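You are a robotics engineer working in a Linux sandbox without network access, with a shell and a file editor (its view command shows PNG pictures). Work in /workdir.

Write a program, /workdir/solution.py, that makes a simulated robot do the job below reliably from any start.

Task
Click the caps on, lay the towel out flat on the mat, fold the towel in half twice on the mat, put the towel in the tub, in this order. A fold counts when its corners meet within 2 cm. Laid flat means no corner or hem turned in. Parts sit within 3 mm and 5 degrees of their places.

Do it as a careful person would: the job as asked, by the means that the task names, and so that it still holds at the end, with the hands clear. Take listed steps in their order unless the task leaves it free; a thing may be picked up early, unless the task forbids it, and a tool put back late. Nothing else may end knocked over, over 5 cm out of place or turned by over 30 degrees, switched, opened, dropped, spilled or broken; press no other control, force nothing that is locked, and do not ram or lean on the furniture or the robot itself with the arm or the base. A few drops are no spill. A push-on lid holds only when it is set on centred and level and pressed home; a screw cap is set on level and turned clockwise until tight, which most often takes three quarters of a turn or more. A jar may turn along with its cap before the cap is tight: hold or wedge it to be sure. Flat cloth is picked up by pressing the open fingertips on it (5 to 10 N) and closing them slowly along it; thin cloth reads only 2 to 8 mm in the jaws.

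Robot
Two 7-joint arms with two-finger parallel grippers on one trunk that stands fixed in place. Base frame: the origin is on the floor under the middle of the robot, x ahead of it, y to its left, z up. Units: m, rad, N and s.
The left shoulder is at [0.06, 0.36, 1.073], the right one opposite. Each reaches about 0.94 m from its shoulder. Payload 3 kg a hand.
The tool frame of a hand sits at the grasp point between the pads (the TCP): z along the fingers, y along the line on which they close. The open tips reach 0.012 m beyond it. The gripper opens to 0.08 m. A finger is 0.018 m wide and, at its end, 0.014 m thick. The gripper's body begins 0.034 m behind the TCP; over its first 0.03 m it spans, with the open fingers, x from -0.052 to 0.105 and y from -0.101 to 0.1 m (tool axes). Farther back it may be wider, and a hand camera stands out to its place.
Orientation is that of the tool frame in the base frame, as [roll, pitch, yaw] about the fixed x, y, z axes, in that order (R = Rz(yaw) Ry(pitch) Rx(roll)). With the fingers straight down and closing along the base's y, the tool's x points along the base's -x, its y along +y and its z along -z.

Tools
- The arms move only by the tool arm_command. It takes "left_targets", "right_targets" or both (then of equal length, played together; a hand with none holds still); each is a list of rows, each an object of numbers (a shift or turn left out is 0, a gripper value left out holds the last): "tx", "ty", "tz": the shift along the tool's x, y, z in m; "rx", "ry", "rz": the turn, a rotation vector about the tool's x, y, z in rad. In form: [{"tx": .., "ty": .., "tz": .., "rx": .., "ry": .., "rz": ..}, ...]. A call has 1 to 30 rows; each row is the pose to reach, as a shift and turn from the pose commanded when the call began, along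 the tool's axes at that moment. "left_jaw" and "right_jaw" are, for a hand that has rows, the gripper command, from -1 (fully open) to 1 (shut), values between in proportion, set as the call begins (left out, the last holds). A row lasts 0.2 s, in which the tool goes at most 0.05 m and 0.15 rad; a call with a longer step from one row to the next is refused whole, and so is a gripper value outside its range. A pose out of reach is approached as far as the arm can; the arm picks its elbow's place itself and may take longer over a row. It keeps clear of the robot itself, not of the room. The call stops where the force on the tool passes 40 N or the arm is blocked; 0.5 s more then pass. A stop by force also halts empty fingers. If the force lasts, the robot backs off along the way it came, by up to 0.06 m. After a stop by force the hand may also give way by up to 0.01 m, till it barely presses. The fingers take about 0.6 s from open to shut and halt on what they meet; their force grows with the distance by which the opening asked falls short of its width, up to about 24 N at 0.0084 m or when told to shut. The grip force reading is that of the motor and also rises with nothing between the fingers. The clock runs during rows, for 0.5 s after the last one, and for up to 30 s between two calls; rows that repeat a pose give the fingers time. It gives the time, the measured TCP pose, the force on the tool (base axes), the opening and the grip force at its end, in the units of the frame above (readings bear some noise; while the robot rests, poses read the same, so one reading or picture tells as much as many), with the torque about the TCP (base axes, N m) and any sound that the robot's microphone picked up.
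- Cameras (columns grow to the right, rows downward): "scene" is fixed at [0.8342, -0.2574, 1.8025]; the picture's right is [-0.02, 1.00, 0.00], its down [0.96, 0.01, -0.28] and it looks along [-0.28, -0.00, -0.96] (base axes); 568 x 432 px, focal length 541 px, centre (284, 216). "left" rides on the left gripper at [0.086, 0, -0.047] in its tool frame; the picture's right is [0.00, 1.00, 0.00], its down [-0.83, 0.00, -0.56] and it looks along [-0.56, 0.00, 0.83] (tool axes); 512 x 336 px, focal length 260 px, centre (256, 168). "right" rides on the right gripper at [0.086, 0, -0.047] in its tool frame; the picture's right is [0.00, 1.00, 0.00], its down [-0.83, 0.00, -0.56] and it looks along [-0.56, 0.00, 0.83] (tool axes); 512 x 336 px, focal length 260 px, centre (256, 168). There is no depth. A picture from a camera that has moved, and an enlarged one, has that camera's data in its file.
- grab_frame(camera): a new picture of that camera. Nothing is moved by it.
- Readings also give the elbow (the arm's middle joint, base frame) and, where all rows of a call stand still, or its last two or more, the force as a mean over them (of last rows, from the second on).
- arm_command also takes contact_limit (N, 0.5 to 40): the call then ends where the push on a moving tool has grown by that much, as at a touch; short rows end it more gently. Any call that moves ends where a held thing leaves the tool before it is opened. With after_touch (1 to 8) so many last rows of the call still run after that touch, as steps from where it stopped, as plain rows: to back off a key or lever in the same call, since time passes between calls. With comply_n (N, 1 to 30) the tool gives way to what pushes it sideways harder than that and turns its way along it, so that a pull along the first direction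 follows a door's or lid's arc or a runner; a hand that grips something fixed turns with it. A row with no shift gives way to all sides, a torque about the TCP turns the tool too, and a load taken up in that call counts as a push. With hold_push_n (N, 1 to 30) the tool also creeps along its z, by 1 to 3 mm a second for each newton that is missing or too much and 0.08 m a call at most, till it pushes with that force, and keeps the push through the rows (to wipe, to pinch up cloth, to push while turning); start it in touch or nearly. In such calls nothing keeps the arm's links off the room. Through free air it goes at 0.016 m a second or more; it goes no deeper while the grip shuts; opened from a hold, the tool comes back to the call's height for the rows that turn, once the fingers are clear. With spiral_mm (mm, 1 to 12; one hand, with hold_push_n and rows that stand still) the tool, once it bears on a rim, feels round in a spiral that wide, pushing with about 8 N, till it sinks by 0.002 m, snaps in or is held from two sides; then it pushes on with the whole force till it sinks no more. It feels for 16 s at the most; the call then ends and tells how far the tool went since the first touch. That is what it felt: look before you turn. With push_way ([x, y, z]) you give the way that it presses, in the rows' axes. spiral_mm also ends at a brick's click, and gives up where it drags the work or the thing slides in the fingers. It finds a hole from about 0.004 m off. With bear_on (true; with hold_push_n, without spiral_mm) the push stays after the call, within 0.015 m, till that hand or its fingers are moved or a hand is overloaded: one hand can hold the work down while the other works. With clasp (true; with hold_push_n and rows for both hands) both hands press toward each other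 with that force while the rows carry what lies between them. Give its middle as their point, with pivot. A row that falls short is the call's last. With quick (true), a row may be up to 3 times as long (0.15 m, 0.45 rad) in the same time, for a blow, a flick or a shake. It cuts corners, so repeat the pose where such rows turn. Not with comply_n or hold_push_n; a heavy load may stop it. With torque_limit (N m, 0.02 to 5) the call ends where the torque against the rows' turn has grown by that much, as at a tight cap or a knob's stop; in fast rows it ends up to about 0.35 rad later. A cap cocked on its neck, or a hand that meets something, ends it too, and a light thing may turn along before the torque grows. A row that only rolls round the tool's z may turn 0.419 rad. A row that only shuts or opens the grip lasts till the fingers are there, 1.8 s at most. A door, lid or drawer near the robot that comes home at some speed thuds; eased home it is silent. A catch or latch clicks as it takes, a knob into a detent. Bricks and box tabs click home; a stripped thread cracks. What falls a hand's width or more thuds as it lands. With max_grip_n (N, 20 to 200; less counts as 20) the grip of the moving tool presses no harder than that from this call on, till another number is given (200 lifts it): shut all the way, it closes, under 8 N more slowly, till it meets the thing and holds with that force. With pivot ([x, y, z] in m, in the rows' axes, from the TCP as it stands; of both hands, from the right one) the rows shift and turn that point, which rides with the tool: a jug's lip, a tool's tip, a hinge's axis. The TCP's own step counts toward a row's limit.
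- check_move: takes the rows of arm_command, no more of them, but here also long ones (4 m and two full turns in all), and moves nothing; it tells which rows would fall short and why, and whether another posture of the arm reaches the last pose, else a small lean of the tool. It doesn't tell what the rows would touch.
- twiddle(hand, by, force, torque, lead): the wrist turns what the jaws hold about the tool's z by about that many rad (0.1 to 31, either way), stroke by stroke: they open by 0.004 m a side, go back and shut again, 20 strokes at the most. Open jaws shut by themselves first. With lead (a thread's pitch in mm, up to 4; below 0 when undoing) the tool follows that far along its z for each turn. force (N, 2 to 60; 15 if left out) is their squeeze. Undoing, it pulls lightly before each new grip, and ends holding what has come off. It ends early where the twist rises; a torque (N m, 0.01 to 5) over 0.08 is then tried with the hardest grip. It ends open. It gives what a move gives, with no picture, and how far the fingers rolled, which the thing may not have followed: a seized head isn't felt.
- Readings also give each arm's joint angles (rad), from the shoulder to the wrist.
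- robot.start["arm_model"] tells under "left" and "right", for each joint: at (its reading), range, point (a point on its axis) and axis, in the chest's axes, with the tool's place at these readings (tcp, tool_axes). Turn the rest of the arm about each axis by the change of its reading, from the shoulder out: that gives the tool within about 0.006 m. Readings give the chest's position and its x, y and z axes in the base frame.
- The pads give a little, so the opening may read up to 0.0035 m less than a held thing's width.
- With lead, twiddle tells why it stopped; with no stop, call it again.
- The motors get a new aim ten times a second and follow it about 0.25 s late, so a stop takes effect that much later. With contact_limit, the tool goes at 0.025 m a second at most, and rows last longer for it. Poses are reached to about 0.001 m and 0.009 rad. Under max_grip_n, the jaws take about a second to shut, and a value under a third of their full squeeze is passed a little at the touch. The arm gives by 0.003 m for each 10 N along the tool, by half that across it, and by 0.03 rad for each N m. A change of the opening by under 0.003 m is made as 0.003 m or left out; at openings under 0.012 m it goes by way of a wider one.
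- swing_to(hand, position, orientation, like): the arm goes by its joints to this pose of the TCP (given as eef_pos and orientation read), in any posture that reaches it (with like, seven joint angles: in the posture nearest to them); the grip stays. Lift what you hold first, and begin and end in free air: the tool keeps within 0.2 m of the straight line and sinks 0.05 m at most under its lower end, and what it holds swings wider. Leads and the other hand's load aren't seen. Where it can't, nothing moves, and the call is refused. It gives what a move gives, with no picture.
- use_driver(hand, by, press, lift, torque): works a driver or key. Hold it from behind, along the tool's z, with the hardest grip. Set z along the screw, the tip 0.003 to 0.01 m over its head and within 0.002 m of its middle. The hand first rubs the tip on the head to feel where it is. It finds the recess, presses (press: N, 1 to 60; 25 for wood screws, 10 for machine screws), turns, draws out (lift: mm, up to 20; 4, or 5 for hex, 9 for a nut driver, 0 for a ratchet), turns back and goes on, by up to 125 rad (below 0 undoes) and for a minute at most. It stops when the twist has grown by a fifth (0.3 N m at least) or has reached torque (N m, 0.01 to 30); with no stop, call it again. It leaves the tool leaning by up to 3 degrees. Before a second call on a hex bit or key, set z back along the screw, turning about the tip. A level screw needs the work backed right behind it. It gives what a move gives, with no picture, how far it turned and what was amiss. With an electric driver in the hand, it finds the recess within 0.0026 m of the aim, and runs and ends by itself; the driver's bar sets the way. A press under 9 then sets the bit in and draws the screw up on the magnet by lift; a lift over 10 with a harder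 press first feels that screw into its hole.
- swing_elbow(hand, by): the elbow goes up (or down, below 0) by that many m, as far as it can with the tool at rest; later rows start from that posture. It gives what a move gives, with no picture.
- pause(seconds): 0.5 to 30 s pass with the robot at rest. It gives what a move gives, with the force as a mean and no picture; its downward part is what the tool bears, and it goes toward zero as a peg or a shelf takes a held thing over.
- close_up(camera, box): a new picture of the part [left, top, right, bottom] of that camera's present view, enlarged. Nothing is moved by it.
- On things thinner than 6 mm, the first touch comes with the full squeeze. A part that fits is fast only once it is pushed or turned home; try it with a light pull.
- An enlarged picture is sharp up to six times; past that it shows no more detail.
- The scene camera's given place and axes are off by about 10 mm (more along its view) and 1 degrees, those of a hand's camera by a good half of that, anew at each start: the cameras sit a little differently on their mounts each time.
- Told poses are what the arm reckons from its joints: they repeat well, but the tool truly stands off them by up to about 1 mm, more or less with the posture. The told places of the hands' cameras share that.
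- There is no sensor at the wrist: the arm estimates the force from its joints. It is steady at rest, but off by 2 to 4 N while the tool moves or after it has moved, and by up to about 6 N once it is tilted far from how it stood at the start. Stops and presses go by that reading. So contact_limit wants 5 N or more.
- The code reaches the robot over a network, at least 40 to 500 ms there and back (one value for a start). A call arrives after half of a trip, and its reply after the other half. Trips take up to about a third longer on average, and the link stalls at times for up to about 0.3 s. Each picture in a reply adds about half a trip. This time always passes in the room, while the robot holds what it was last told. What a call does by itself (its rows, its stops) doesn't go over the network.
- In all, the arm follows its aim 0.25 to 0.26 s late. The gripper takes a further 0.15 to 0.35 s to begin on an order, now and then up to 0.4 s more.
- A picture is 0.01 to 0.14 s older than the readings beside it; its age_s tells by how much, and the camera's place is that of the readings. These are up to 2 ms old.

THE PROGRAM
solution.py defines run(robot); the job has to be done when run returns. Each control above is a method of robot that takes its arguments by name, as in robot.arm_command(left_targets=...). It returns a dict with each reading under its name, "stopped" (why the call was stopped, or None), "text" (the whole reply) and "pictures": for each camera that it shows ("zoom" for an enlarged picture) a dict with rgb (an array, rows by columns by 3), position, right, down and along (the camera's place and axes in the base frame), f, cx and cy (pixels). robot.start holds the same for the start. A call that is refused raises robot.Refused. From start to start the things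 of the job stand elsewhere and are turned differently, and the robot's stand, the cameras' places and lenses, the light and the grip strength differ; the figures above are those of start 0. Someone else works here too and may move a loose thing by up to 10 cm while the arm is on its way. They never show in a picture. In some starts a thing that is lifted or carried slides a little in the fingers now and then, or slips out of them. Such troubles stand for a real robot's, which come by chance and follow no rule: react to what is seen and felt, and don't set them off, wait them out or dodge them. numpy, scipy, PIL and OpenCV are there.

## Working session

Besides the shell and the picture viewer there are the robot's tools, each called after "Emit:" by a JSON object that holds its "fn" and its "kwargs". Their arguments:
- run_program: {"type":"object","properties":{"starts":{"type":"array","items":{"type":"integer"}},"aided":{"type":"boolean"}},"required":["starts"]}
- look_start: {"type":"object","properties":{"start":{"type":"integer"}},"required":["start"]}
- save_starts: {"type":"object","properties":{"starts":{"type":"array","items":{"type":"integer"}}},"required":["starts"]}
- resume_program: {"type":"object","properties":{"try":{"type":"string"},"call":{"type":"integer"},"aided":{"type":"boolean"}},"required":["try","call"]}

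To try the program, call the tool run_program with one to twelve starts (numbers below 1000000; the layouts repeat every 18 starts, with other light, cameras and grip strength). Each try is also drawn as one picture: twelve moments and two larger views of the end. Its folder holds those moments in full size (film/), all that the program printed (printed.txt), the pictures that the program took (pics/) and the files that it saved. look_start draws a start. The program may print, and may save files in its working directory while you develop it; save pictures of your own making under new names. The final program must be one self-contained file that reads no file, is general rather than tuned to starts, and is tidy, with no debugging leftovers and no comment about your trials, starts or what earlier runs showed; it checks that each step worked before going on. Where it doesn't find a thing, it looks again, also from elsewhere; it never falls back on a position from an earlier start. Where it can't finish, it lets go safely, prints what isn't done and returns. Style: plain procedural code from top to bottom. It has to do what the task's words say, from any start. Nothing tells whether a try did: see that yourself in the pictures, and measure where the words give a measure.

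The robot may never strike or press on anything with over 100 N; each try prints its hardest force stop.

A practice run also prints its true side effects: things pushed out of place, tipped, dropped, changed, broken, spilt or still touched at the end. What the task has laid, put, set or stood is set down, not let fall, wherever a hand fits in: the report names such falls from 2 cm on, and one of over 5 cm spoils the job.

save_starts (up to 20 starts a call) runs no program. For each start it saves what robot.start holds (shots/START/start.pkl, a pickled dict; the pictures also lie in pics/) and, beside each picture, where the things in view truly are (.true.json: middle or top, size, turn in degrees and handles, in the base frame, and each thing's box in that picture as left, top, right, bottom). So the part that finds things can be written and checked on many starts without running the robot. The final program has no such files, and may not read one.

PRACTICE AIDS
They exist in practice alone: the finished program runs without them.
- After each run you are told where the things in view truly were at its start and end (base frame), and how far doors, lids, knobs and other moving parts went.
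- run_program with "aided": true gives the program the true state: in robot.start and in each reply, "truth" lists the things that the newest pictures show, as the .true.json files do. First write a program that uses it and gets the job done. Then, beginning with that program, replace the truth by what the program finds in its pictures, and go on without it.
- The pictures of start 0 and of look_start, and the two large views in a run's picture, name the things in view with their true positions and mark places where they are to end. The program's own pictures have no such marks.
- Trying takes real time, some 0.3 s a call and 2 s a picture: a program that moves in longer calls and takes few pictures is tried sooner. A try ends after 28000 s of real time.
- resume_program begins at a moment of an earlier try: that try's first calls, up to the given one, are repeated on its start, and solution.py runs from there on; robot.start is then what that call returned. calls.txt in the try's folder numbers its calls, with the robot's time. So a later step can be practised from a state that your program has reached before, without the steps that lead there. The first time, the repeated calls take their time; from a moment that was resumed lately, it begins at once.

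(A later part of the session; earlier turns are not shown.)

```bash
cd /workdir && cat src/c_cloth.py
```

```text
# ---------------------------------------------------------------- seeing the towel and the tub

CELL = 0.001
TUB_RIM = 0.79
TUB = np.array([[-0.1, 0.1, -0.1, -0.094, TUB_RIM], [-0.1, 0.1, 0.094, 0.1, TUB_RIM],
                [-0.1, -0.094, -0.1, 0.1, TUB_RIM], [0.094, 0.1, -0.1, 0.1, TUB_RIM]])


def red(view):
    """Where a picture shows the red of the towel."""
    r, g, b = channels(view)
    return (r - g > 0.28 * r + 4) & (g - b < 0.3 * (r - b) + 4)


def unhidden(view):
    """The pixels of a picture taken just now that no arm hides."""
    free = np.ones(view.rgb.shape[:2], np.uint8)
    for side in SIDES:
        centres, radii = arm_balls(side, joints_of(side)[None], opening(side))
        own = slice(-6, None) if side == view.camera else slice(None)
        for centre, radius in zip(centres[0, own], radii[own]):
            depth = (centre - view.eye) @ view.axes[:, 2]
            if depth > radius + 0.01:
                size = view.f * (radius * 1.3 + (0.003 if side == view.camera else 0.012)) / depth
                cv2.circle(free, np.int32(project(view, centre)), int(size), 0, -1)
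    return free


def bench_map(view, mask, z=MAT_TOP + 0.002):
    """A mask laid onto the bench: 1 where it holds, -1 where it does not, 0 where the bench is not seen."""
    plane = from_above(view, np.float32(mask * 2.0 - 1) * unhidden(view), W.mat + [-0.3, -0.3], (0.62, 0.86), z, CELL)
    return np.sign(plane)


def towel_in(maps):
    """The towel's outline (anticlockwise) in maps of the bench, and whether all of it was seen."""
    cloth = np.uint8((np.max(maps, 0) > 0) & (np.min(maps, 0) >= 0))
    cloth[515:, :220] = 0       # the filter bell is red as well
    found = contours_of(cv2.morphologyEx(cloth, cv2.MORPH_OPEN, np.ones((3, 3))), 3000)
    if not found:
        return None, False
    unseen = cv2.dilate(np.uint8(~np.any(maps, 0)), np.ones((7, 7)))
    ring = np.vstack([found[0], found[0][:1]])[:, ::-1] * CELL
    way = np.r_[0, np.cumsum(np.linalg.norm(np.diff(ring, axis=0), axis=1))]
    ring = np.stack([np.interp(np.arange(0, way[-1], CELL), way, column) for column in ring.T], 1)
    if cv2.contourArea(np.float32(ring), True) < 0:
        ring = ring[::-1]
    return W.mat + [-0.3, -0.3] + ring, not unseen[found[0][:, 1], found[0][:, 0]].any()


def corners_of(outline):
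    """The points of an outline, each with its way inward and how much it is like a flat corner (0 to 1)."""
    count = len(outline)
    ahead, behind = (np.roll(outline, way * 22, 0) - outline for way in (-1, 1))
    angles = np.arctan2(ahead[:, 0] * behind[:, 1] - ahead[:, 1] * behind[:, 0], (ahead * behind).sum(1)) % (2 * np.pi)
    corners = []
    for i in np.argsort(angles)[:np.sum(angles < 2.72)]:
        if all(abs(wrap(i - corner.index, count)) > 24 for corner in corners):
            (p, a, first), (q, b, second) = (line_through(outline[(i + way * np.arange(8, 45)) % count]) for way in (1, -1))
            blunt = np.hypot((outline[i] - p) @ left_of(a), (outline[i] - q) @ left_of(b))
            flaws = np.array([a @ b / 0.2, max(first, second) / 0.0028, blunt / 0.007])
            square = np.exp(-flaws @ flaws)
            inward = unit(a + b) if square > 0.2 else unit(ahead[i] + behind[i])
            corners.append(SimpleNamespace(index=i, xy=outline[i], inward=inward, angle=angles[i], square=square))
    return corners


def line_through(points):
    """The middle and the direction of a run of points, and how far they stray from that line."""
    middle = points.mean(0)
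    along = np.linalg.svd(points - middle, full_matrices=False)[2][0]
    return middle, along * np.sign(along @ (points[-1] - points[0])), abs((points - middle) @ left_of(along)).max()


def frame_of(outline):
    """The four points where the straight sides of a roughly oblong outline would meet, anticlockwise."""
    box = cv2.boxPoints(cv2.minAreaRect(np.float32(outline))).astype(float)
    box = box[np.argsort([heading(point - box.mean(0)) for point in box])]
    for reach in (0.02, 0.005):
        lines = []
        for a, b in zip(box, np.roll(box, -1, 0)):
            part = (outline - a) @ (b - a) / ((b - a) @ (b - a))
            near = (abs(part - 0.5) < 0.36) & (abs((outline - a) @ left_of(unit(b - a))) < reach)
            lines.append(line_through(outline[near] if near.sum() > 20 else np.array([a, b]))[:2])
        box = np.array([p + a * ((q - p) @ left_of(b)) / (a @ left_of(b)) for (p, a), (q, b) in zip(lines[-1:] + lines, lines)])
    return box


def area_of(outline):
    return cv2.contourArea(np.float32(outline))


def towel_view(side):
    """A new picture of a hand's camera, and its map of the towel."""
    view = look(side)
    W.view = view
    return bench_map(view, red(view))


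def see_towel():
    """Look at the towel from two places or more, beginning where it was left; returns its outline."""
    maps = []
    for turn in range(8):
        held = holds_cloth("left")
        side = "left" if W.towel[1] > W.mat[1] + 0.25 and not held else "right"
        aim = np.clip(W.towel + [0.02, 0.08 * (-1) ** turn], W.mat - [0.2, 0.15], W.mat + [0.15, 0.03 if held else 0.36])
        park(OTHER[side])
        travel(side, looking(side, aim, 0.0, 0.40 + 0.02 * (turn // 2), 0.3), 0.08)
        maps.append(towel_view(side))
        outline, whole = towel_in(maps)
        if outline is None:
            W.towel, maps = W.mat + [(0.1, 0.35), (0.0, 0.0), (-0.1, 0.3)][turn % 3], []
            continue
        W.towel = (outline.min(0) + outline.max(0)) / 2
        if held or len(maps) > (1 if whole else 3):
            return outline
    raise Unfinished("the towel was not found")


def tub_in(view):
    """The tub's middle and turn, from the outline that its rim and its base make in a picture, or None."""
    r, g, b = channels(view)
    for pixels in contours_of((b - r > 0.25 * b + 4) & (b - g > 0.12 * b), 2000):
        levels = np.stack([on_plane(view, pixels[::3], z) for z in (TUB_RIM, TABLE)])

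        def misfit(x):
            return abs((levels - x[:2]) @ np.array([toward(x[2]), left_of(toward(x[2]))]).T).max(2).min(0) - 0.1

        middle, _, degrees = cv2.minAreaRect(np.float32(levels[0]))
        fit = least_squares(misfit, [*middle, np.radians(degrees)], loss="cauchy", f_scale=0.003)
        if np.mean(abs(fit.fun) < 0.005) > 0.6:
            return fit.x[:2], wrap(fit.x[2], np.pi / 2)
    return None


def see_tub():
    """Look for the tub, first from where the left hand parks; returns how far it has moved."""
    for aim in (None, (-0.1, 0.35), (0.1, 0.35), (-0.1, 0.15)):
        if aim:
            travel("left", looking("left", W.mat + aim, -np.pi / 2, 0.45, 0.5))
        else:
            park("left")
        tub = tub_in(look("left"))
        if tub:
            before, W.things["tub"] = W.things.get("tub", tub)[0], (*tub, TUB)
            say('tub', tub[0] - W.mat, tub[1], [np.array(t['centre'][:2]) - W.mat for t in thing('tub') if 'centre' in t])
            park("left")
            return np.linalg.norm(tub[0] - before)
    raise Unfinished("the tub was not found")


# ---------------------------------------------------------------- handling cloth

TOWEL_SIDE = 0.29
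DIAGONAL = 0.415
TOUCH = MAT_TOP + TIP + 0.0015  # height of the TCP with the fingertips on one layer of cloth
BITE = 0.017                    # how far from a corner's tip the fingers take it


def middle_yaw(side, xy):
    """The turn of the hand at a place that leaves the wrist as far to go either way."""
    return heading(xy - SHOULDER[side][:2]) + 0.78 * INWARD[side]


def in_yaw_range(side, xy, yaw):
    """The same turn of the hand, as the angle that the wrist can make at a place."""
    return middle_yaw(side, xy) + wrap(yaw - middle_yaw(side, xy))


def holding_pose(side, xy, z, yaw, lean=(0.0, 0.0)):
    """A pose for a hand with cloth in it, turned and leaned as the arm needs to get there."""
    yaw = np.clip(yaw, middle_yaw(side, xy) - 2.45, middle_yaw(side, xy) + 2.45)
    return within_reach(side, pose_at(xy, z, yaw, lean))


def low_poses(side, xy, closing, turns, gap, shifts=((0.0, 0.0),)):
    """Poses with the fingertips on the cloth that close about along a direction and have room to shift, the best first."""
    poses, costs = [], []
    for turn, half, lean in itertools.product(turns, (0.5, -0.5), (0.0, 0.1, -0.1, 0.2, -0.2, 0.4, -0.4, 0.6, -0.6, -0.8)):
        yaw = in_yaw_range(side, xy, heading(closing) + turn + half * np.pi)
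        poses.append(pose_at(xy - 0.004 * lean * toward(yaw), TOUCH + 0.005 * abs(lean), yaw, lean * toward(yaw)))
        costs.append(0.012 * abs(turn) + 0.008 * abs(lean) + 0.001 * abs(yaw - middle_yaw(side, xy)))
    space = np.min([room(side, poses + pose_at(shift, 0), gap) for shift in shifts], 0)
    best = []
    for i in np.argsort(costs - np.minimum(space, 0.006)):
        if space[i] > 0.001 and all(abs(poses[i][3] - pose[3]) > 0.1 for pose in best):
            best.append(poses[i])
    return best


def grips_at(side, corner, bite=BITE):
    """Ways to pinch a corner, the best first: a sharp one across its tip, any from its tip inward."""
    xy, grips = corner.xy + bite * corner.inward, []
    if corner.angle < 1.95:
        gap = min(0.08, 2 * (bite + 0.009) * np.tan(max(corner.angle, 1.4) / 2) + 0.01)
        grips += [SimpleNamespace(pose=pose, gap=gap, across=True, corner=corner)
                  for pose in low_poses(side, xy, left_of(corner.inward), (0.0, 0.2, -0.2, 0.4, -0.4), gap)]
    if not grips or corner.square < 0.2:
        grips += [SimpleNamespace(pose=pose, gap=2 * bite + 0.012, across=False, corner=corner)
                  for pose in low_poses(side, xy, corner.inward, (0.0, 0.35, -0.35, 0.7, -0.7), 2 * bite + 0.012)]
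    return grips


def hem_grips(side, xy, along):
    """Ways to pinch up a ridge across a hem, the best first."""
    return [SimpleNamespace(pose=pose, gap=0.056, corner=None) for pose in low_poses(side, xy, along, (0.0,), 0.056)]


def touch_down(poses, force):
    """Lower the fingertips until they bear on what lies at poses ({side: pose}), and press with about that force."""
    for side, pose in poses.items():
        for limit in (5, 8):
            move({side: raised(pose, -0.008)}, step=0.003, contact_limit=limit)
            if pose_of(side)[2] < pose[2] + 0.0025:
                break
    move({side: raised(pose_of(side), -0.0003 * force) for side in poses})


def bear_down(poses, depth=0.0015):
    """Lower the fingertips a little below poses ({side: pose}); the arm's give makes the force."""
    move({side: raised(pose, 0.006) for side, pose in poses.items()}, step=0.01)
    move({side: raised(pose, -depth) for side, pose in poses.items()}, step=0.004)


def set_jaws(sides, gap, rows=2, **options):
    """Bring the fingers to an opening; a stop by force halts them, so they are told again."""
    for _ in range(3):
        if not stand(sides, rows, gap, **options)["stopped"]:
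            break


def pinch_ridges(grips):
    """With the hands above their grips ({side: grip}), pinch up the flat cloth; tells whether all of them hold it."""
    for depth in (0.0015, 0.003, 0.0045):
        empty = {side: grip for side, grip in grips.items() if not holds_cloth(side)}
        if empty:
            move({side: raised(grip.pose, 0.02) for side, grip in empty.items()}, gaps={side: grip.gap for side, grip in empty.items()}, rest=2)
            bear_down({side: grip.pose for side, grip in empty.items()}, depth)
            set_jaws(empty, 0.0, max_grip_n=20)
            for side in empty: show('ridge %.1f' % (1000 * depth), side)
    return all(map(holds_cloth, grips))


def pinch(side, grip, tuck=0.0):
    """Press the open fingertips down at a corner or a hem and close them; tells whether they hold cloth."""
    corner = grip.corner
    travel(side, grip.pose, grip.gap, 0.86, tuck, 0.05)
    if corner is None:
        return pinch_ridges({side: grip})
    for deeper in (0.0, 0.004, 0.008):
        outline, _ = towel_in([towel_view(side)])
        if outline is None or np.linalg.norm(outline - corner.xy, axis=1).min() > 0.03:
            return False
        shifts = [seen.xy - corner.xy for seen in corners_of(outline) if seen.inward @ corner.inward > 0.7]
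        shift = min([shift for shift in shifts if np.linalg.norm(shift) < 0.025] or [np.zeros(2)], key=np.linalg.norm)
        aims = grip.pose + np.outer([1.0, 0.6, 0.3, 0.0], [*(shift + deeper * corner.inward), 0, 0, 0, 0])
        aim = aims[np.argmax(room(side, aims, grip.gap, tuck=tuck) > -0.002)]
        move({side: raised(aim, 0.012)}, gaps={side: grip.gap + 2.5 * deeper})
        if grip.across and deeper < 0.008:
            touch_down({side: aim}, 0)
            set_jaws([side], 0.0, 3, max_grip_n=20)
        else:
            touch_down({side: aim}, 6)
            stand([side], 3, 0.0, hold_push_n=7, push_way=(-measured(side)[1][2]).tolist(), max_grip_n=20)
        show('pinch %s %s %d lean%.1f' % ('X' if grip.across else 'R', (shift * 1000).round(), deeper * 1000, np.linalg.norm(aim[4:])), side)
        if opening(side) > 0.004:
            stand([side], 3, 0.0)
        if holds_cloth(side):
            grip.pose = aim
            move({side: raised(aim, 0.006)})
            return True
        move({side: raised(grip.pose, 0.05)}, gaps={side: grip.gap})
    return False


def let_go(*sides):
    set_jaws(sides, 0.04)
    move({side: raised(pose_of(side), 0.04) for side in sides}, step=0.03)


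def plan_hands(options, styles, ways_of):
    """One of each hand's grips, the elbows' tucks and the first style for which the arms have room, or None."""
    choices, resting = [], {side: joints_of(side) for side in SIDES}
    ranks = sorted(itertools.product(*(range(len(grips)) for grips in options.values())), key=sum)
    for choice, tucks in itertools.product(ranks, ({"left": 0.0, "right": 0.0}, {"left": 0.0, "right": 0.12})):
        grips = {side: options[side][i] for side, i in zip(options, choice)}
        starts = {side: posture(side, grip.pose, tucks[side])[0][0] for side, grip in grips.items()}
        if room_between({**resting, **starts})[0] > 0.005:
            choices.append((grips, tucks, starts))
        if len(choices) == 8:
            break
    for style in styles:
        for grips, tucks, starts in choices:
            if way_room(ways_of(grips, style), starts) > 0.001:
                return grips, tucks, style
    return None


def go_above(grips, tucks):
    """Take the hands to just above their grips ({side: grip}), the left one first."""
    park("right")
    for side in SIDES:
        travel(side, grips[side].pose, grips[side].gap, 0.85, tucks[side], 0.035)


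def presses_at(side, xy, shift, across=None):
    """Ways to press on the cloth and shift it: with the fingers shut, or a little open across a line."""
    turns = (0.0, 0.4, -0.4, 0.8, -0.8, 1.2, -1.2, 1.57) if across is None else (0.0, 0.2, -0.2, 0.4, -0.4)
    return [SimpleNamespace(pose=pose, gap=0.0 if across is None else 0.016, shift=pose_at(shift, 0.0))
            for pose in low_poses(side, xy, (0.0, 1.0) if across is None else left_of(across), turns, 0.04, [(0.0, 0.0), shift])]


def stroke(options, depth):
    """Press with both hands, spread the fingers that are open and shift them; tells whether the hands could."""
    plan = plan_hands(options, [None], lambda grips, _: {side: [grip.pose, grip.pose + grip.shift] for side, grip in grips.items()})
    if plan is None:
        say('NO STROKE', [len(o) for o in options.values()])
        return False
    grips, tucks, _ = plan
    go_above(grips, tucks)
    bear_down({side: grip.pose for side, grip in grips.items()}, depth)
    if any(grip.gap for grip in grips.values()):
        set_jaws([side for side in SIDES if grips[side].gap], 0.04, max_grip_n=20)
    move({side: pose_of(side) + grips[side].shift for side in SIDES}, step=0.004)
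    say('stroke', *['%s y%.1f l%.1f g%d s%d F%s' % (side[0], g.pose[3], np.linalg.norm(g.pose[4:]), 1000 * g.gap, 1000 * np.linalg.norm(g.shift), np.round(W.now[side + '_contact_force'])) for side, g in grips.items()])
    move({side: raised(pose_of(side), 0.05) for side in SIDES})
    return True


def carry(ways, **options):
    """Move hands that hold the towel; if that fails, put down what they still hold. Tells whether it worked."""
    stopped = move(ways, **options)
    if not stopped and all(map(holds_cloth, ways)):
        return True
    say('CARRY FAILED', stopped)
    for z in (None, 0.79):
        move({side: within_reach(side, pose_at(W.mat + [-0.05, 0.03 - 0.11 * INWARD[side]], z or max(pose_of(side)[2], 0.86),
                                               pose_of(side)[3])) for side in ways})
    let_go(*ways)
    return False


def laying(first, last, length):
    """Points (xy, z, part of the way) on which a hand draws cloth that hangs by a length out on the bench."""
    return [(first + gone * (last - first), TOUCH + 0.008 + left * length, 1 - left)
            for gone, left in ((0.0, 1.0), (0.38, 0.7), (0.64, 0.35), (0.88, 0.05), (1.0, 0.0))]


# ---------------------------------------------------------------- spreading the towel

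def lane():
    """How far to the left of the mat's middle the towel lies clear of the manifold and within the left hand's reach."""
    middle, yaw, _ = W.things["manifold"]
    edge = middle[1] + 0.075 * abs(np.sin(yaw)) + 0.02 * abs(np.cos(yaw))
    beyond = np.linalg.norm(W.mat + [0.13, 0.145] - SHOULDER["left"][:2]) - 0.85
    return float(np.clip(max(edge + 0.008 + TOWEL_SIDE / 2 - W.mat[1], beyond), 0.0, 0.033))


def one_hand_way(side, grip, first, last):
    """From a grip up till the towel hangs over `first` (to the fifth pose), and down onto the bench toward `last`."""
    pose, turn = grip.pose, wrap(heading(last - first) - heading(-grip.corner.inward))
    yaw = in_yaw_range(side, last, pose[3] + turn)
    steps = [(pose[:2] + 0.03 * unit(W.towel - pose[:2]), 0.82, pose[3]), (W.towel, 1.0, (pose[3] + yaw) / 2),
             (W.towel, 1.16, yaw), (first, 1.16, yaw)] + [(xy, z, yaw) for xy, z, _ in laying(first, last, 0.38)]
    return [pose] + [holding_pose(side, *step) for step in steps]


def hang_by_one(corners):
    """Hang the towel from the first corner that can be had and draw it out; the left hand keeps its hold."""
    lines = W.mat + [((-0.14, -0.09), (0.12, 0.27)), ((-0.12, -0.02), (0.13, 0.33)), ((-0.02, -0.03), (0.12, 0.38)),
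                     ((0.12, 0.28), (-0.14, -0.07))]
    for corner, side in itertools.product(corners, SIDES):
        park(OTHER[side])
        grips = sorted(grips_at(side, corner)[:6], key=lambda grip: np.cos(grip.pose[3] - heading(corner.inward)) < 0)
        for line, grip in itertools.product(lines, grips):
            way = one_hand_way(side, grip, *line)
            if way_room({side: way}, {side: posture(side, grip.pose)[0][0]}) > 0.001:
                snap('one', W.view, None, [corner.xy])
                if pinch(side, grip) and carry({side: way[1:5]}, rest=3) and carry({side: way[5:]}, step=0.035):
                    W.towel = line.mean(0)
                    if side == "right" or line[1, 1] < line[0, 1]:
                        let_go(side)
                return
    raise Unfinished("no part of the towel is within reach")


def two_hand_ways(grips, style, span=None):
    """From two grips up till the towel hangs between the hands (to the fifth pose), and down onto the mat."""
    left, right = (grips[side].pose[:2] for side in SIDES)
    angle, middle, ways = wrap(heading(left - right) - np.pi / 2), (left + right) / 2, {}
    first, last = (W.mat + [x, style.y] for x in style.x)
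    top, span = TOUCH + style.length + 0.04, span or np.linalg.norm(left - right) + style.slack
    for side, grip in grips.items():
        out, squared = -INWARD[side], grip.pose[3] - angle
        hanging = squared + wrap(np.pi / 2 - squared, np.pi)
        steps = [(middle, 0.81, 0.0, 0), *((middle + part * (W.mat + [0.0, style.y] - middle), z, part, 1)
                                           for part, z in ((0.33, 0.95), (0.67, top), (1.0, top + 0.01)))]
        steps = [(xy + out * (np.linalg.norm(left - right) / 2 - style.slack) * toward(np.pi / 2 + angle * (1 - part)), z,
                  grip.pose[3] + part * (hanging - grip.pose[3]), (0, -out * style.lean * leaning))
                 for xy, z, part, leaning in steps]
        steps += [(xy + [0, out * span / 2], z, hanging + part * style.back * (squared - hanging),
                   (0, -out * style.lean * (1 - part)))
                  for xy, z, part in [(first, top, 0.0)] + laying(first, last, style.length)]
        ways[side] = [grip.pose] + [holding_pose(side, *step) for step in steps]
    return ways


def doubling_styles():
    """Ways to draw the towel onto the mat when it hangs doubled."""
    return [SimpleNamespace(x=x, y=y, lean=lean, back=0, length=0.2, slack=0.0)
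            for x, y in (((-0.1, 0.14), 0.08), ((-0.12, 0.11), 0.07), ((-0.12, 0.12), 0.1), ((-0.12, 0.11), 0.05))
            for lean in (0.0, 0.45)]


def hem_styles(trails_near):
    """Ways to draw the towel onto the mat when it hangs by a hem; with the same face up, the tips lie as they did."""
    away, back = [(-0.2, 0.12), (-0.17, 0.125)], [(0.18, -0.138), (0.16, -0.15), (0.13, -0.165)]
    return [SimpleNamespace(x=x, y=lane(), lean=lean, back=1 if (x in away) == trails_near else -1, length=0.265, slack=0.01)
            for x in (away + back if trails_near else back + away) for lean in (0.0, 0.45)]


def apart(poses):
    return np.linalg.norm(poses["left"][:3] - poses["right"][:3])


def stretch():
    """Draw the hands apart until the hem between them is taut."""
    for limit in (5, 6, 7):
        here = {side: pose_of(side) for side in SIDES}
        if apart(here) < 0.273:
            more = (0.3 - apart(here)) * unit(here["left"][:2] - here["right"][:2])
            move({side: here[side] - [*(INWARD[side] * more / 2), 0, 0, 0, 0] for side in SIDES}, step=0.004, contact_limit=limit)


def hem_pairs(outline, corners):
    """Pairs of corners (for the left and the right hand) at the ends of a hem, the best first."""
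    pairs = []
    for a, b in itertools.product([held_corner(outline)] if holds_cloth("left") else corners, corners):
        span, angle = np.linalg.norm(a.xy - b.xy), abs(wrap(heading(a.xy - b.xy) - np.pi / 2))
        off = (outline - b.xy) @ left_of(unit(a.xy - b.xy))
        bulge, blunt = min(off.max(), -off.min()), max(a.angle, 1.7) + max(b.angle, 1.7) - 3.4
        if 0.24 < span < 0.315 and bulge < 0.03 and blunt < 0.9 and angle < 2.0:
            merit = a.square + b.square - 12 * abs(span - 0.285) - 30 * bulge - blunt - 0.4 * angle
            pairs.append(SimpleNamespace(left=a, right=b, merit=merit, trails_near=off.mean() > 0))
    return sorted(pairs, key=lambda pair: -pair.merit)


def held_corner(outline):
    held = pose_of("left")[:2]
    inward = unit(outline.mean(0) - held)
    return SimpleNamespace(xy=held - BITE * inward, inward=inward, angle=1.0, square=0.5)


def beside_corner(outline, corner):
    """Grips for the right hand on the hems beside a corner: hung from there, the two layers do not end alike."""
    grips = []
    for way in (1, -1):
        middle, along, stray = line_through(outline[(corner.index + way * np.arange(10, 100)) % len(outline)])
        if stray < 0.005:
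            grips += hem_grips("right", middle + 0.02 * along + 0.02 * way * left_of(along), along)
    return grips


def hang_by_two(options, styles, taut):
    """Hang the towel from one of each hand's grips and draw it down onto the mat; tells whether the hands could try."""
    if holds_cloth("left"):
        options["left"] = [SimpleNamespace(pose=pose_of("left"))]
    plan = plan_hands(options, styles, two_hand_ways)
    say('pair', [len(o) for o in options.values()], plan and ([g.pose[3] for g in plan[0].values()], plan[1]['right'], plan[2]))
    if plan is None:
        return False
    grips, tucks, style = plan
    snap('two', W.view, None, [g.pose[:2] for g in grips.values()])
    park("right")
    if not ((holds_cloth("left") or pinch("left", grips["left"])) and pinch("right", grips["right"], tucks["right"])):
        return True
    W.towel = W.mat + [0.0, style.y]
    if not carry({side: way[1:5] for side, way in two_hand_ways(grips, style).items()}):
        return True
    if taut:
        stretch()
    span, options = apart({side: pose_of(side) for side in SIDES}) - W.ease, []
    say('hang %.3f' % span)
    for style in [style] + styles:
        ways = {side: [pose_of(side)] + way[5:] for side, way in two_hand_ways(grips, style, span).items()}
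        options.append((min(way_room(ways, {side: joints_of(side) for side in SIDES}), 0.001), ways))
        if options[-1][0] == 0.001:
            break
    space, ways = max(options, key=lambda option: option[0])
    if space < 0.001 or len(options) > 1: say('lay', space, style)
    if carry({side: way[1] for side, way in ways.items()}, rest=3) and carry({side: way[2:] for side, way in ways.items()}, step=0.03):
        let_go(*(SIDES if taut else ["right"]))
    return True


def hang_by_hem(pair):
    options = {"left": [] if holds_cloth("left") else grips_at("left", pair.left), "right": grips_at("right", pair.right)}
    return hang_by_two(options, hem_styles(pair.trails_near), True)


def named(frame):
    """The corners of an oblong, as {side: (near, far)}."""
    near_right, far_right, far_left, near_left = np.roll(frame, -np.argmin(frame.sum(1)), 0)
    return {"left": np.array([near_left, far_left]), "right": np.array([near_right, far_right])}


def draw_apart(outline, left, right):
    """Flatten the two corners of a diagonal between spreading fingertips and draw them apart until it is taut."""
    line, options = unit(left - right), {}
    slack = max(DIAGONAL - np.linalg.norm(left - right), 0.0) / 2 + W.extra
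    centring = np.clip((W.mat + [-0.01, lane()] - (left + right) / 2) @ line, -slack, slack) * line
    for side, corner, out in (("left", left, line), ("right", right, -line)):
        tip, shift = outline[np.argmin(np.linalg.norm(outline - corner - 0.03 * out, axis=1))], centring + slack * out
        options[side] = presses_at(side, tip - 0.036 * out, shift, line) + presses_at(side, tip - 0.05 * out, shift)
    return stroke(options, W.depth)


def spread_towel():
    """Lay the towel out flat on the mat; returns its corners."""
    last, drawn = None, []
    for _ in range(W.rounds):
        outline = see_towel()
        corners, cover, ends = corners_of(outline), area_of(outline) / TOWEL_SIDE ** 2, named(frame_of(outline))
        frame = np.stack([ends[side] for side in SIDES])
        sides = np.concatenate([np.linalg.norm(np.diff(frame, axis=axis), axis=-1).ravel() for axis in (0, 1)])
        diagonals = np.linalg.norm(frame[0] - frame[1, ::-1], axis=1)
        off, lacking = abs(sides - TOWEL_SIDE - 0.003).max(), np.linalg.norm(outline - frame[:, :, None], axis=-1).min(-1)
        say('SEEN %.3f' % cover, (sides * 1000).round(), (diagonals * 1000).round(), (lacking.ravel() * 1000).round(), brief(corners) if cover < 0.8 else ''); own()
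        if cover > 0.82 and off < 0.05 and lacking.max() < 0.03 and abs(frame - W.mat).max() < 0.195:
            snap('flat', W.view, outline, frame.reshape(-1, 2))
            if len(set(drawn)) == 2 and cover > 0.975 and off < 0.011 and lacking.max() < 0.008:
                return ends
            k = 1 - drawn[-1] if drawn else int(np.argmin(diagonals))
            if len(drawn) < 5 and draw_apart(outline, frame[0, k], frame[1, 1 - k]):
                drawn.append(k); say('drawn', k)
                continue
        drawn = []
        tail = max(corners, key=lambda corner: np.linalg.norm(corner.xy - pose_of("left")[:2]))
        kite = np.linalg.norm(tail.xy - pose_of("left")[:2]) > 0.35 and tail.square > 0.1
        if (last == "aslant" or cover > 0.62) and any(map(hang_by_hem, hem_pairs(outline, corners)[:3])):
            last = last if holds_cloth("left") else "hem"
        elif not holds_cloth("left"):
            start = W.mat + [0.12, 0.3] if last in ("one", "tips") else W.towel
            hang_by_one(sorted(corners, key=lambda corner: 0.2 * abs(corner.angle - 1.57) - corner.square - 4 * np.linalg.norm(corner.xy - start)))
            last = "one"
        elif kite and hang_by_two({"right": beside_corner(outline, tail)}, doubling_styles(), False):
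            last = "aslant"
        else:
            snap('letgo', W.view, outline)
            if last == "one" and hang_by_two({"right": grips_at("right", tail)}, doubling_styles(), False):
                last = "tips"
            let_go("left")
    outline = see_towel(); snap('last', W.view, outline); own('last')
    raise Unfinished("the towel does not lie flat")
```

```bash
cd /workdir && cat src/d_fold.py
```

```text
# ---------------------------------------------------------------- folding

LEAN = 0.34                     # hands that work close together lean toward each other by this much
DRAG = 0.175                    # how far the hands go to draw the doubled towel out on the mat
STRIP_X = -0.08                 # where, from the mat's middle, both hands have room to work on the doubled towel


def see_folded():
    """The outline of the folded towel, seen from straight above."""
    park("left")
    poses = np.array([looking("right", W.towel - [0.03, 0.0], yaw, 0.32, 0.05) for yaw in (np.pi, 0.0)])
    travel("right", poses[np.argmax(room("right", poses, 0.08) > 0.02)], 0.08)
    outline, whole = towel_in([towel_view("right")])
    return outline if whole else see_towel()


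def size_of(outline):
    """The short and the long side of the smallest oblong round an outline, and the part of it that is filled."""
    short, long = sorted(cv2.minAreaRect(np.float32(outline))[1])
    return short, long, area_of(outline) / (short * long)


def lay_crease(ways, hanging, onward):
    """Carry the pinched towel till it hangs (at that pose of its ways), lay it down and tip the crease over."""
    if not (carry({side: way[1:hanging + 1] for side, way in ways.items()}, step=0.025, rest=2)
            and carry({side: way[hanging + 1:] for side, way in ways.items()}, step=0.02)):
        return False
    set_jaws(SIDES, 0.035, max_grip_n=200)
    move({side: pose_of(side) + [pose_at(onward, 0.001), pose_at(onward, 0.06)] for side in SIDES}, step=0.015)
    return True


def first_fold_ways(grips, last):
    """From grips on both side hems up till the halves hang together (at the fourth pose), and down away from the robot."""
    left, right = (grips[side].pose[:2] for side in SIDES)
    middle, half, angle = (left + right) / 2, np.linalg.norm(left - right) / 2, wrap(heading(left - right) - np.pi / 2)
    first = last - [DRAG, 0.0]
    steps = [(middle, TOUCH + 0.06, 0), (middle, TOUCH + 0.13, 0), (first, TOUCH + 0.165, 1)]
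    steps += [(xy, z, 1) for xy, z, _ in laying(first, last, 0.145)]
    return {side: [grip.pose] + [holding_pose(side, xy - INWARD[side] * half * toward(np.pi / 2 + angle * (1 - part)),
                                              z + grip.pose[2] - TOUCH, grip.pose[3] - part * angle, (1 - part) * grip.pose[4:])
                                 for xy, z, part in steps]
            for side, grip in grips.items()}


def strip_places():
    """Places where the hands can end the first fold with the towel clear of the manifold."""
    middle, yaw, boxes = W.things["manifold"]
    turn = Rotation.from_rotvec([0, 0, yaw]).as_matrix()
    for spare, x, y in itertools.product((0.004, -0.02), STRIP_X + np.array([0.06, 0.08, 0.1]), (0.0, 0.016, 0.031)):
        edge = np.linspace([x - DRAG, y - 0.146, TABLE], [x + 0.02, y - 0.146, TABLE], 20) + [*(W.mat - middle), 0]
        if box_gap(edge @ turn, np.zeros(20), boxes) > spare:
            yield W.mat + [x, y]


def first_fold(ends):
    """Lift the towel by its side hems and lay it down doubled, with the lower half a little longer."""
    options = {side: hem_grips(side, (near + far) / 2 - W.bias * along + 0.02 * INWARD[side] * left_of(along), along)
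               for side, (near, far) in ends.items() for along in [unit(far - near)]}
    plan = plan_hands(options, strip_places(), first_fold_ways)
    say('fold plan', [len(o) for o in options.values()], plan and ([g.pose[3:] for g in plan[0].values()], plan[1]['right'], plan[2] - W.mat))
    if plan is None:
        return False
    grips, tucks, last = plan
    go_above(grips, tucks)
    if not pinch_ridges(grips):
        let_go(*SIDES)
        return False
    W.towel = last - [0.06, 0.0]
    return lay_crease(first_fold_ways(grips, last), 3, (0.035, 0.0))


def abreast(steps):
    """Ways of the hands, leaning toward each other, for steps of middle, height, span and the left one's bearing."""
    return {side: np.array([within_reach(side, pose_at(xy, z + 0.002, in_yaw_range(side, xy, heading(inward)), LEAN * inward))
                            for middle, z, span, angle in steps
                            for inward in [INWARD[side] * toward(angle)] for xy in [middle - inward * span / 2]])
            for side in SIDES}


def roomiest(choices):
    """The first of several pairs of ways on which the arms have room, or else the roomiest, and the elbows' tucks for it."""
    tried = []
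    for ways in choices:
        for tucks in ((-0.06, -0.06), (0.0, 0.0), (0.0, -0.1), (-0.1, 0.0)):
            tucks = dict(zip(SIDES, tucks))
            tried.append((way_room(ways, {side: posture(side, ways[side][0], tucks[side])[0][0] for side in SIDES}), ways, tucks))
            if tried[-1][0] > 0.002:
                say('room', len(tried), tried[-1][0])
                return ways, tucks
    say('NO ROOM', max(t[0] for t in tried))
    return max(tried, key=lambda choice: choice[0])[1:]


def second_fold_ways(outline):
    """Ways from grips on the middle of the strip's hems and of its crease up (to the fourth pose), and down to the left."""
    ends = named(frame_of(outline))
    along = unit(ends["left"].mean(0) - ends["right"].mean(0))
    middle = np.mean([*ends.values()], (0, 1)) - W.bias2 * along
    across = (outline - middle)[abs((outline - middle) @ along) < 0.04] @ left_of(along)
    near, far = np.median(across[across > 0]) - W.inset, np.median(across[across < 0]) + 0.005
    middle, span, angle = middle + (near + far) / 2 * left_of(along), near - far, heading(along) + np.pi / 2
    for y, x in itertools.product((0.1, 0.07, 0.04, 0.0), STRIP_X + np.array([0.0, 0.02, 0.04])):
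        first, last = W.mat + [x, max(y - DRAG, -0.1)], W.mat + [x, y]
        steps = [(middle, TOUCH + z, span, angle) for z in (0.0, 0.06, 0.13)] + [(first, TOUCH + 0.165, span, np.pi)]
        yield abreast(steps + [(xy, z, span, np.pi) for xy, z, _ in laying(first, last, 0.145)])


def slide_upper(outline):
    """Press on the upper half of the strip near both ends and slide it a little back from the lower hem."""
    ends = named(frame_of(outline))
    ahead = unit(ends["left"][1] - ends["left"][0])
    stroke({side: presses_at(side, end.mean(0) + 0.025 * INWARD[side] * left_of(ahead), 0.008 * ahead) for side, end in ends.items()}, 0.0005)


def second_fold():
    """Pinch both layers of the strip across its middle and lay it down doubled again; tells whether the hands did so."""
    for attempt in range(3):
        outline = see_folded()
        short, long, filled = size_of(outline)
        snap('strip', W.view, outline); say('STRIP', short, long, filled); meet('FOLD1')
        if not (0.135 < short < W.wide and 0.275 < long < 0.315 and filled > 0.9):
            return False
        ways, tucks = roomiest(second_fold_ways(outline))
        grips = {side: SimpleNamespace(pose=way[0], gap=0.056) for side, way in ways.items()}
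        go_above(grips, tucks); hem_look(ways['left'][0][:2])
        if pinch_ridges(grips) and opening("left") > W.both:
            W.towel = (ways["left"][-1, :2] + ways["right"][-1, :2]) / 2 - [0.0, 0.06]
            return lay_crease(ways, 3, (0.0, W.tip))
        set_jaws(SIDES, 0.056)
        let_go(*SIDES)
        if attempt < 2:
            slide_upper(outline)
    return False


# ---------------------------------------------------------------- into the tub

def tub_ways(middle, span, angle):
    """Ways from grips on the crease up and over the tub (to the sixth pose), and down into it away from the robot."""
    tub, yaw, _ = W.things["tub"]
    back, ahead, end = toward(angle + np.pi / 2), toward(yaw), yaw + np.pi / 2
    first, last = tub - W.tubfirst * ahead, tub + W.tublast * ahead
    for z, x in itertools.product((0.19, 0.22), (0.0, 0.04, -0.04)):
        steps = [(middle + by * back, TOUCH + up, span, angle) for by, up in ((0.0, 0.0), (0.01, 0.04), (0.05, 0.12))]
        steps += [(xy, TOUCH + z, span, angle + part * (end - angle))
                  for xy, part in ((middle + 0.04 * back, 0.15), ((middle + tub) / 2 + [x, 0.0], 0.55), (tub - 0.05 * ahead, 1.0))]
        steps += [(first, TOUCH + 0.14, span, end)] + [(xy, z + 0.012, span, end) for xy, z, _ in laying(first, last, 0.1)]
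        yield abreast(steps)


def gather_crease(ways, tucks, outward):
    """Set one finger of each hand on the folded towel and turn its crease up against it with the other."""
    S, tilt, z, mode = W.scoop
    poses = {side: way[0] + pose_at(S / 2 * outward, z, 0.0, -tilt * outward) for side, way in ways.items()}
    go_above({side: SimpleNamespace(pose=pose, gap=S) for side, pose in poses.items()}, tucks)
    bear_down(poses, 0.0); show('down', 'left'); show('down', 'right'); peek('down', 'left', poses['left'][:2], 0.05)
    if mode == 0:
        move({side: pose - pose_at(S / 2 * outward, 0.0) for side, pose in poses.items()}, step=0.004, gaps=dict.fromkeys(SIDES, 0.0), max_grip_n=20)
    for part in np.arange(1, mode + 1) / max(mode, 1):
        move({side: pose - pose_at(part * S / 2 * outward, 0.0) for side, pose in poses.items()}, step=0.004,
             gaps=dict.fromkeys(SIDES, (1 - part) * S), max_grip_n=200 if part < 1 else 20)
    set_jaws(SIDES, 0.0, max_grip_n=20); show('scooped', 'left'); show('scooped', 'right'); peek('scooped', 'left', poses['left'][:2], 0.05); meet('scooped')
    return all(map(holds_cloth, SIDES))


def put_in_tub(outline):
    """Take the folded towel by both ends of its last crease and lay it into the tub; tells whether the hands did so."""
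    near, far = named(frame_of(outline))["left"]
    outward = left_of(unit(far - near))
    grip = (near + far) / 2 - (W.scoop[0] - 0.006) * outward, np.linalg.norm(far - near) - 0.022, heading(outward) + np.pi / 2
    see_tub()
    ways, tucks = roomiest(tub_ways(*grip))
    if not gather_crease(ways, tucks, outward):
        let_go(*SIDES)
        return False
    if not carry({side: way[1:6] for side, way in ways.items()}, step=0.025, rest=2):
        return False
    peek('over', 'left', W.things['tub'][0], 0.2); meet('over')
    if not carry({side: way[6:] for side, way in ways.items()}, step=0.015):
        return False
    set_jaws(SIDES, 0.03, max_grip_n=200)
    move({side: raised(pose_of(side), 0.09) for side in SIDES}, step=0.02)
    W.towel = W.things["tub"][0]
    return True
```

```bash
cd /workdir && cat dev/dev.py dev/zm.py dev/w3.py dev/f2.py dev/mk.sh dev/notes.sh
```

```text
# ---------------------------------------------------------------- development only
import time, json, pickle, os
np.set_printoptions(precision=4, suppress=True, linewidth=200)
class Log:
    def __init__(self, robot):
        self.r = robot; self.start = robot.start; self.Refused = robot.Refused; self.n = 0
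        self.put('start', {}, robot.start)
    def put(self, name, kw, r):
        with open('log.jsonl', 'a') as f:
            f.write(json.dumps({'n': self.n, 'call': name, 'kw': kw, 'r': {k: v for k, v in r.items() if k not in ('pictures', 'text')}}, default=lambda o: np.asarray(o).tolist()) + '\n')
        if name == 'swing_to' and abs(np.array(r[kw['hand'] + '_joint angles']) - kw['like']).max() > 0.1: say('POSTURE', np.round(kw['like'], 2), np.round(r[kw['hand'] + '_joint angles'], 2))
        odd = [f'{k}: {v}' for k, v in r.items() if 'reach' in k or 'short' in k]
        if name != 'check_move' and ((r.get('stopped') and 'contact_limit' not in kw) or odd): say('ODD', (r.get('stopped') or '')[11:75], str(odd)[:90] if odd else '')
    def __getattr__(self, name):
        def f(**kw):
            r = getattr(self.r, name)(**kw); self.n += 1; self.put(name, kw, r); return r
        return f
def tidy(x):
    if isinstance(x, SimpleNamespace): return '<' + ' '.join(f'{k}={tidy(v)}' for k, v in vars(x).items()) + '>'
    if isinstance(x, (tuple, list)): return '(' + ','.join(str(tidy(v)) for v in x) + ')'
    if isinstance(x, (bool, np.bool_)): return 'TF'[not x]
    if isinstance(x, (float, np.floating)): return '%.4g' % x
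    if isinstance(x, np.ndarray): return np.round(x, 3)
    return x
def guarded(job):
    import traceback
    try: job()
    except Unfinished as e: say('UNFINISHED', e)
    except Exception: say('CRASH', traceback.format_exc()[-900:])
    keep()
def say(*a):
    with open('notes.txt', 'a') as f:
        print('[%d %.0fs]' % (getattr(getattr(W, 'robot', None), 'n', 0), getattr(W, 'now', {}).get('t', 0)), *[tidy(x) for x in a], file=f)
def thing(name):
    return [t for t in W.now.get('truth', []) if t['name'] == name]
def show(tag, side):
    say(tag, side[0], 'z%.1f' % ((pose_of(side)[2] - 0.752) * 1000), 'F%.1f' % W.now[side + '_contact_force'][2], 'gap%.1f' % (1000 * opening(side)), 'STOP' if W.now.get('stopped') else '')
def own(tag=''):
    t = thing('towel')
    say('true', tag, ' '.join('(%d,%d,%d)' % tuple(c) for c in np.round((np.array(t[0]['own_corners']) - [*W.mat, TABLE]) * 1000)) + ' open %s' % t[0]['lies_open'] if t else None)
def which():
    L = {0: 0.663, 1: 0.4811, 2: 0.4093, 3: 0.4069, 4: 0.5888, 5: 0.5664, 6: 0.5196, 7: 0.4851, 8: 0.4822, 9: 0.4817, 10: 0.5131, 11: 0.4842, 12: 0.6504, 13: 0.6041, 14: 0.4091, 15: 0.5896, 16: 0.6065, 17: 0.6792}
    return min(L, key=lambda s: abs(L[s] - W.robot.start['left_eef_pos'][0]))
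def keep():
    pickle.dump({k: v for k, v in vars(W).items() if k not in ('robot', 'now', 'view')}, open('state.pkl', 'wb'))
def quick_begin(robot, s=None):
    begin(Log(robot))
    s = which() if s is None else s
    f = f'/workdir/cache/{s}.pkl'
    if os.path.exists(f): vars(W).update(pickle.load(open(f, 'rb')))
    else:
        find_mat(); keep(); say('calibrated')
def last():
    return {k: v for k, v in W.last.items() if k != 'pictures'}
NPIC = [0]
def snap(tag, view, outline=None, marks=()):
    "top view with marks; x runs up, y runs left as the robot sees it"
    im = from_above(view, view.rgb, W.mat + [-0.3, -0.3], (0.56, 0.86), MAT_TOP + 0.002, CELL).copy()
    px = lambda p: tuple(int(v) for v in ((np.asarray(p)[:2] - W.mat + 0.3) / CELL)[::-1])
    if outline is not None:
        for p in outline[::4]: cv2.circle(im, px(p), 0, (255, 255, 255), -1)
    for p in marks: cv2.circle(im, px(p), 4, (255, 255, 0), 1)
    im = im[::-1, ::-1].copy()
    t = thing('towel')
    for k, c in enumerate(t[0]['own_corners'] if t else []):
        q = np.array(px(c)); q = (im.shape[1] - 1 - int(q[0]), im.shape[0] - 1 - int(q[1]))
        cv2.circle(im, q, 2, (0, 255, 255), -1); cv2.putText(im, '%d:%d' % (k, round((c[2] - MAT_TOP) * 1000)), (q[0] + 4, q[1] - 4), 0, 0.45, (0, 255, 255), 1)
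    NPIC[0] += 1
    cv2.imwrite('s%02d_%s.jpg' % (NPIC[0], tag), im[..., ::-1])
def brief(corners):
    return ' '.join('(%d,%d:%d)' % (*((c.xy - W.mat) * 1000), c.square * 100) for c in corners)
def resume_begin(robot, run):
    s = int(run.split('start')[1]) % 18
    log = Log(robot); now = dict(robot.start)
    first = json.loads(open(f'/workdir/runs/{run}/log.jsonl').readline())['r']
    log.start = pickle.load(open(f'/workdir/shots/{s}/start.pkl', 'rb'))
    begin(log); W.now.update({k: v for k, v in now.items()})
    vars(W).update(pickle.load(open(f'/workdir/runs/{run}/state.pkl', 'rb')))
def peek(tag, side, xy, half=0.05, z=0.745):
    "enlarged picture round a point"
    v = close_look(side, [[xy[0] + a, xy[1] + b, z] for a in (-half, half) for b in (-half, half)], 2)
    NPIC[0] += 1
    cv2.imwrite('s%02d_%s.jpg' % (NPIC[0], tag), v.rgb[..., ::-1])
    return v
def true_corners():
    return np.array(thing('towel')[0]['own_corners'])
def variant():
    for k in range(20):
        try: os.mkdir(f'/workdir/dev/lock{k}'); return k
        except FileExistsError: pass
def replay(run, numbers):
    L = [json.loads(l) for l in open(f'/workdir/runs/{run}/log.jsonl')]
    for n in numbers:
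        if L[n]['call'] not in ('grab_frame', 'close_up'): call(L[n]['call'], **L[n]['kw'])
def true_things():
    T = [t for c in ('scene', 'left', 'right') for t in json.load(open(f'/workdir/shots/{which()}/pics/000_{c}.true.json'))['things']]
    m = [t for t in T if t['name'] == 'glue manifold'][0]
    W.things['manifold'] = (np.array(m['centre'][:2]), np.radians(m['yaw']), MANIFOLD)
    W.things['tub'] = (W.mat + [-0.1, 0.325], 0.0, TUB)
def tcorner(k):
    C = true_corners()[:, :2]
    return C[k], unit(C[k - 2] - C[k])
def tstate(tag, k):
    if not thing('towel'): return say(tag, 'unseen')
    C = true_corners()
    say(tag, 'k%d' % k, 'sides %d %d diag %d z %d' % tuple(1000 * v for v in (*(np.linalg.norm(C[k, :2] - C[(k + j) % 4, :2]) for j in (1, 3, 2)), C[k, 2] - MAT_TOP)), ((C[k, :2] - W.mat) * 1000).round())
def meet(tag):
    if not thing('towel'): return say(tag, 'unseen')
    C = true_corners(); own(tag)
    say('   dist', [int(1000 * np.linalg.norm(C[i] - C[j])) for i, j in itertools.combinations(range(4), 2)])
def side_view(tag, side, xy, yaw=0.0, d=0.25, half=0.12):
    travel(side, looking(side, xy, yaw, d, 0.7), 0.08); peek(tag, side, xy, half)
def hem_look(xy):
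    v = peek('hem', 'left', xy, 0.04); pickle.dump(v, open('hem%d.pkl' % NPIC[0], 'wb'))
def packet(tag):
    outline = see_folded(); peek(tag, 'right', W.towel, 0.1); say(tag, size_of(outline)); meet(tag)
    pickle.dump(outline, open('%s%d.pkl' % (tag, NPIC[0]), 'wb'))
    return outline
def practice(outline):
    near, far = named(frame_of(outline))["left"]
    outward = left_of(unit(far - near))
    middle, span, angle = (near + far) / 2 - (W.scoop[0] - 0.006) * outward, np.linalg.norm(far - near) - 0.022, heading(outward) + np.pi / 2
    last = W.mat + [-0.08, 0.09]; first = last - [0, 0.122]
    steps = [(middle - by * outward, TOUCH + up, span, angle) for by, up in ((0.0, 0.0), (0.01, 0.04), (0.05, 0.12))]
    steps += [(first, TOUCH + 0.16, span, np.pi), (first, TOUCH + 0.137, span, np.pi)] + [(xy, z + 0.009, span, np.pi) for xy, z, _ in laying(first, last, 0.1)]
    ways, tucks = roomiest([abreast(steps)])
    if not gather_crease(ways, tucks, outward): return let_go(*SIDES)
    carry({side: way[1:4] for side, way in ways.items()}, step=0.025, rest=2); carry({side: way[4:] for side, way in ways.items()}, step=0.015)
    set_jaws(SIDES, 0.03, max_grip_n=200)
    move({side: raised(pose_of(side), 0.06) for side in SIDES}, step=0.02)
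SCOOPS = [(0.034, 0.15, 0.003, 0), (0.034, 0.15, 0.003, 2), (0.028, 0.2, 0.003, 0), (0.042, 0.15, 0.003, 3), (0.034, 0.08, 0.001, 3), (0.034, 0.25, 0.005, 0)]
def job():
    see_tub()
    ends = spread_towel(); keep()
    if not first_fold(ends): raise Unfinished('fold 1')
    if not second_fold(): raise Unfinished('fold 2')
    outline = packet('FOLD2'); keep()
    W.scoop = SCOOPS[W.v % 6]; say('scoop', W.scoop)
    practice(outline); outline = packet('AGAIN')
    W.scoop = SCOOPS[(W.v + 1 + W.v // 6 * 2) % 6]; say('scoop', W.scoop)
    if not put_in_tub(outline): raise Unfinished('tub')
    packet('TUB')
def params(v):
    W.v = v; W.rounds = 10; W.extra = 0.002; W.depth = (0.0015, 0.0005)[v % 2]; W.ease = 0.002; W.bias = 0.0075; W.bias2 = 0.005; W.inset = 0.002
    W.wide = 0.165; W.both = 0.0029; W.tip = 0.02; W.tubfirst = 0.07; W.tublast = 0.052
def run(robot):
    v = variant()
    quick_begin(robot); true_things()
    W.towel = W.mat + [0.12, 0.33]; params(v)
    say('v', v, 'depth', W.depth)
    guarded(job)
def shot(tag):
    for cam in ('left', 'right'):
        v = look(cam); NPIC[0] += 1; cv2.imwrite('s%02d_%s%s.jpg' % (NPIC[0], tag, cam[0]), v.rgb[..., ::-1])
    own(tag)
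def state(tag):
    outline = see_towel()
    cover, ends = area_of(outline) / TOWEL_SIDE ** 2, named(frame_of(outline))
    frame = np.stack([ends[side] for side in SIDES])
    sides = np.concatenate([np.linalg.norm(np.diff(frame, axis=axis), axis=-1).ravel() for axis in (0, 1)])
    say('SEEN %.3f' % cover, (sides * 1000).round(), (np.linalg.norm(outline - frame[:, :, None], axis=-1).min(-1).ravel() * 1000).round()); own()
    snap(tag, W.view, outline)
    return outline, frame
def job():
    v = variant(); say('variant', v)
    H = {s: pose_of(s) for s in SIDES}; say(H['left'], H['right'])
    span = apart(H) - 0.002; y = lane(); top = TOUCH + 0.305
    first, last = W.mat + [0.18, y], W.mat + [-0.138, y]
    def at(xy, z, k):
        return {s: holding_pose(s, xy - [0, INWARD[s] * span / 2], z, H[s][3] - INWARD[s] * k * np.pi / 4) for s in SIDES}
    K = (2.0, 3.0, 1.0)[v]
    if v == 0:
        shot('k0'); move(at(W.mat + [0, y], top, 1), rest=2); shot('k1')
    move(at(W.mat + [0, y], top, K), rest=2); shot('k%d' % K)
    move(at(first, top, K), rest=3)
    P = [at(xy, z, K + (1 - K) * part ** 3) for xy, z, part in laying(first, last, 0.265)]
    move({s: [p[s] for p in P] for s in SIDES}, step=0.03); let_go(*SIDES)
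    W.towel = W.mat; state('end')
def run(robot):
    resume_begin(robot, '062_start13'); guarded(job)
#!/bin/bash
cd /workdir; rm -rf dev/lock*; cat src/[a-y]_*.py dev/dev.py "$@" > solution.py; python3 -m py_compile solution.py; date
#!/bin/bash
for d in "$@"; do echo == ${d#runs/}; grep -v "POSTURE\|\] lay 0.001" $d/notes.txt | grep -v "${SKIP:-zzzz}" | grep "${ONLY:-.}" | sed 's/^\[\([0-9]*\) [0-9]*s\]/\1/; s/  */ /g; s/\b0\.\([0-9]\)/.\1/g' | cut -c1-${CUT:-125}; done
```

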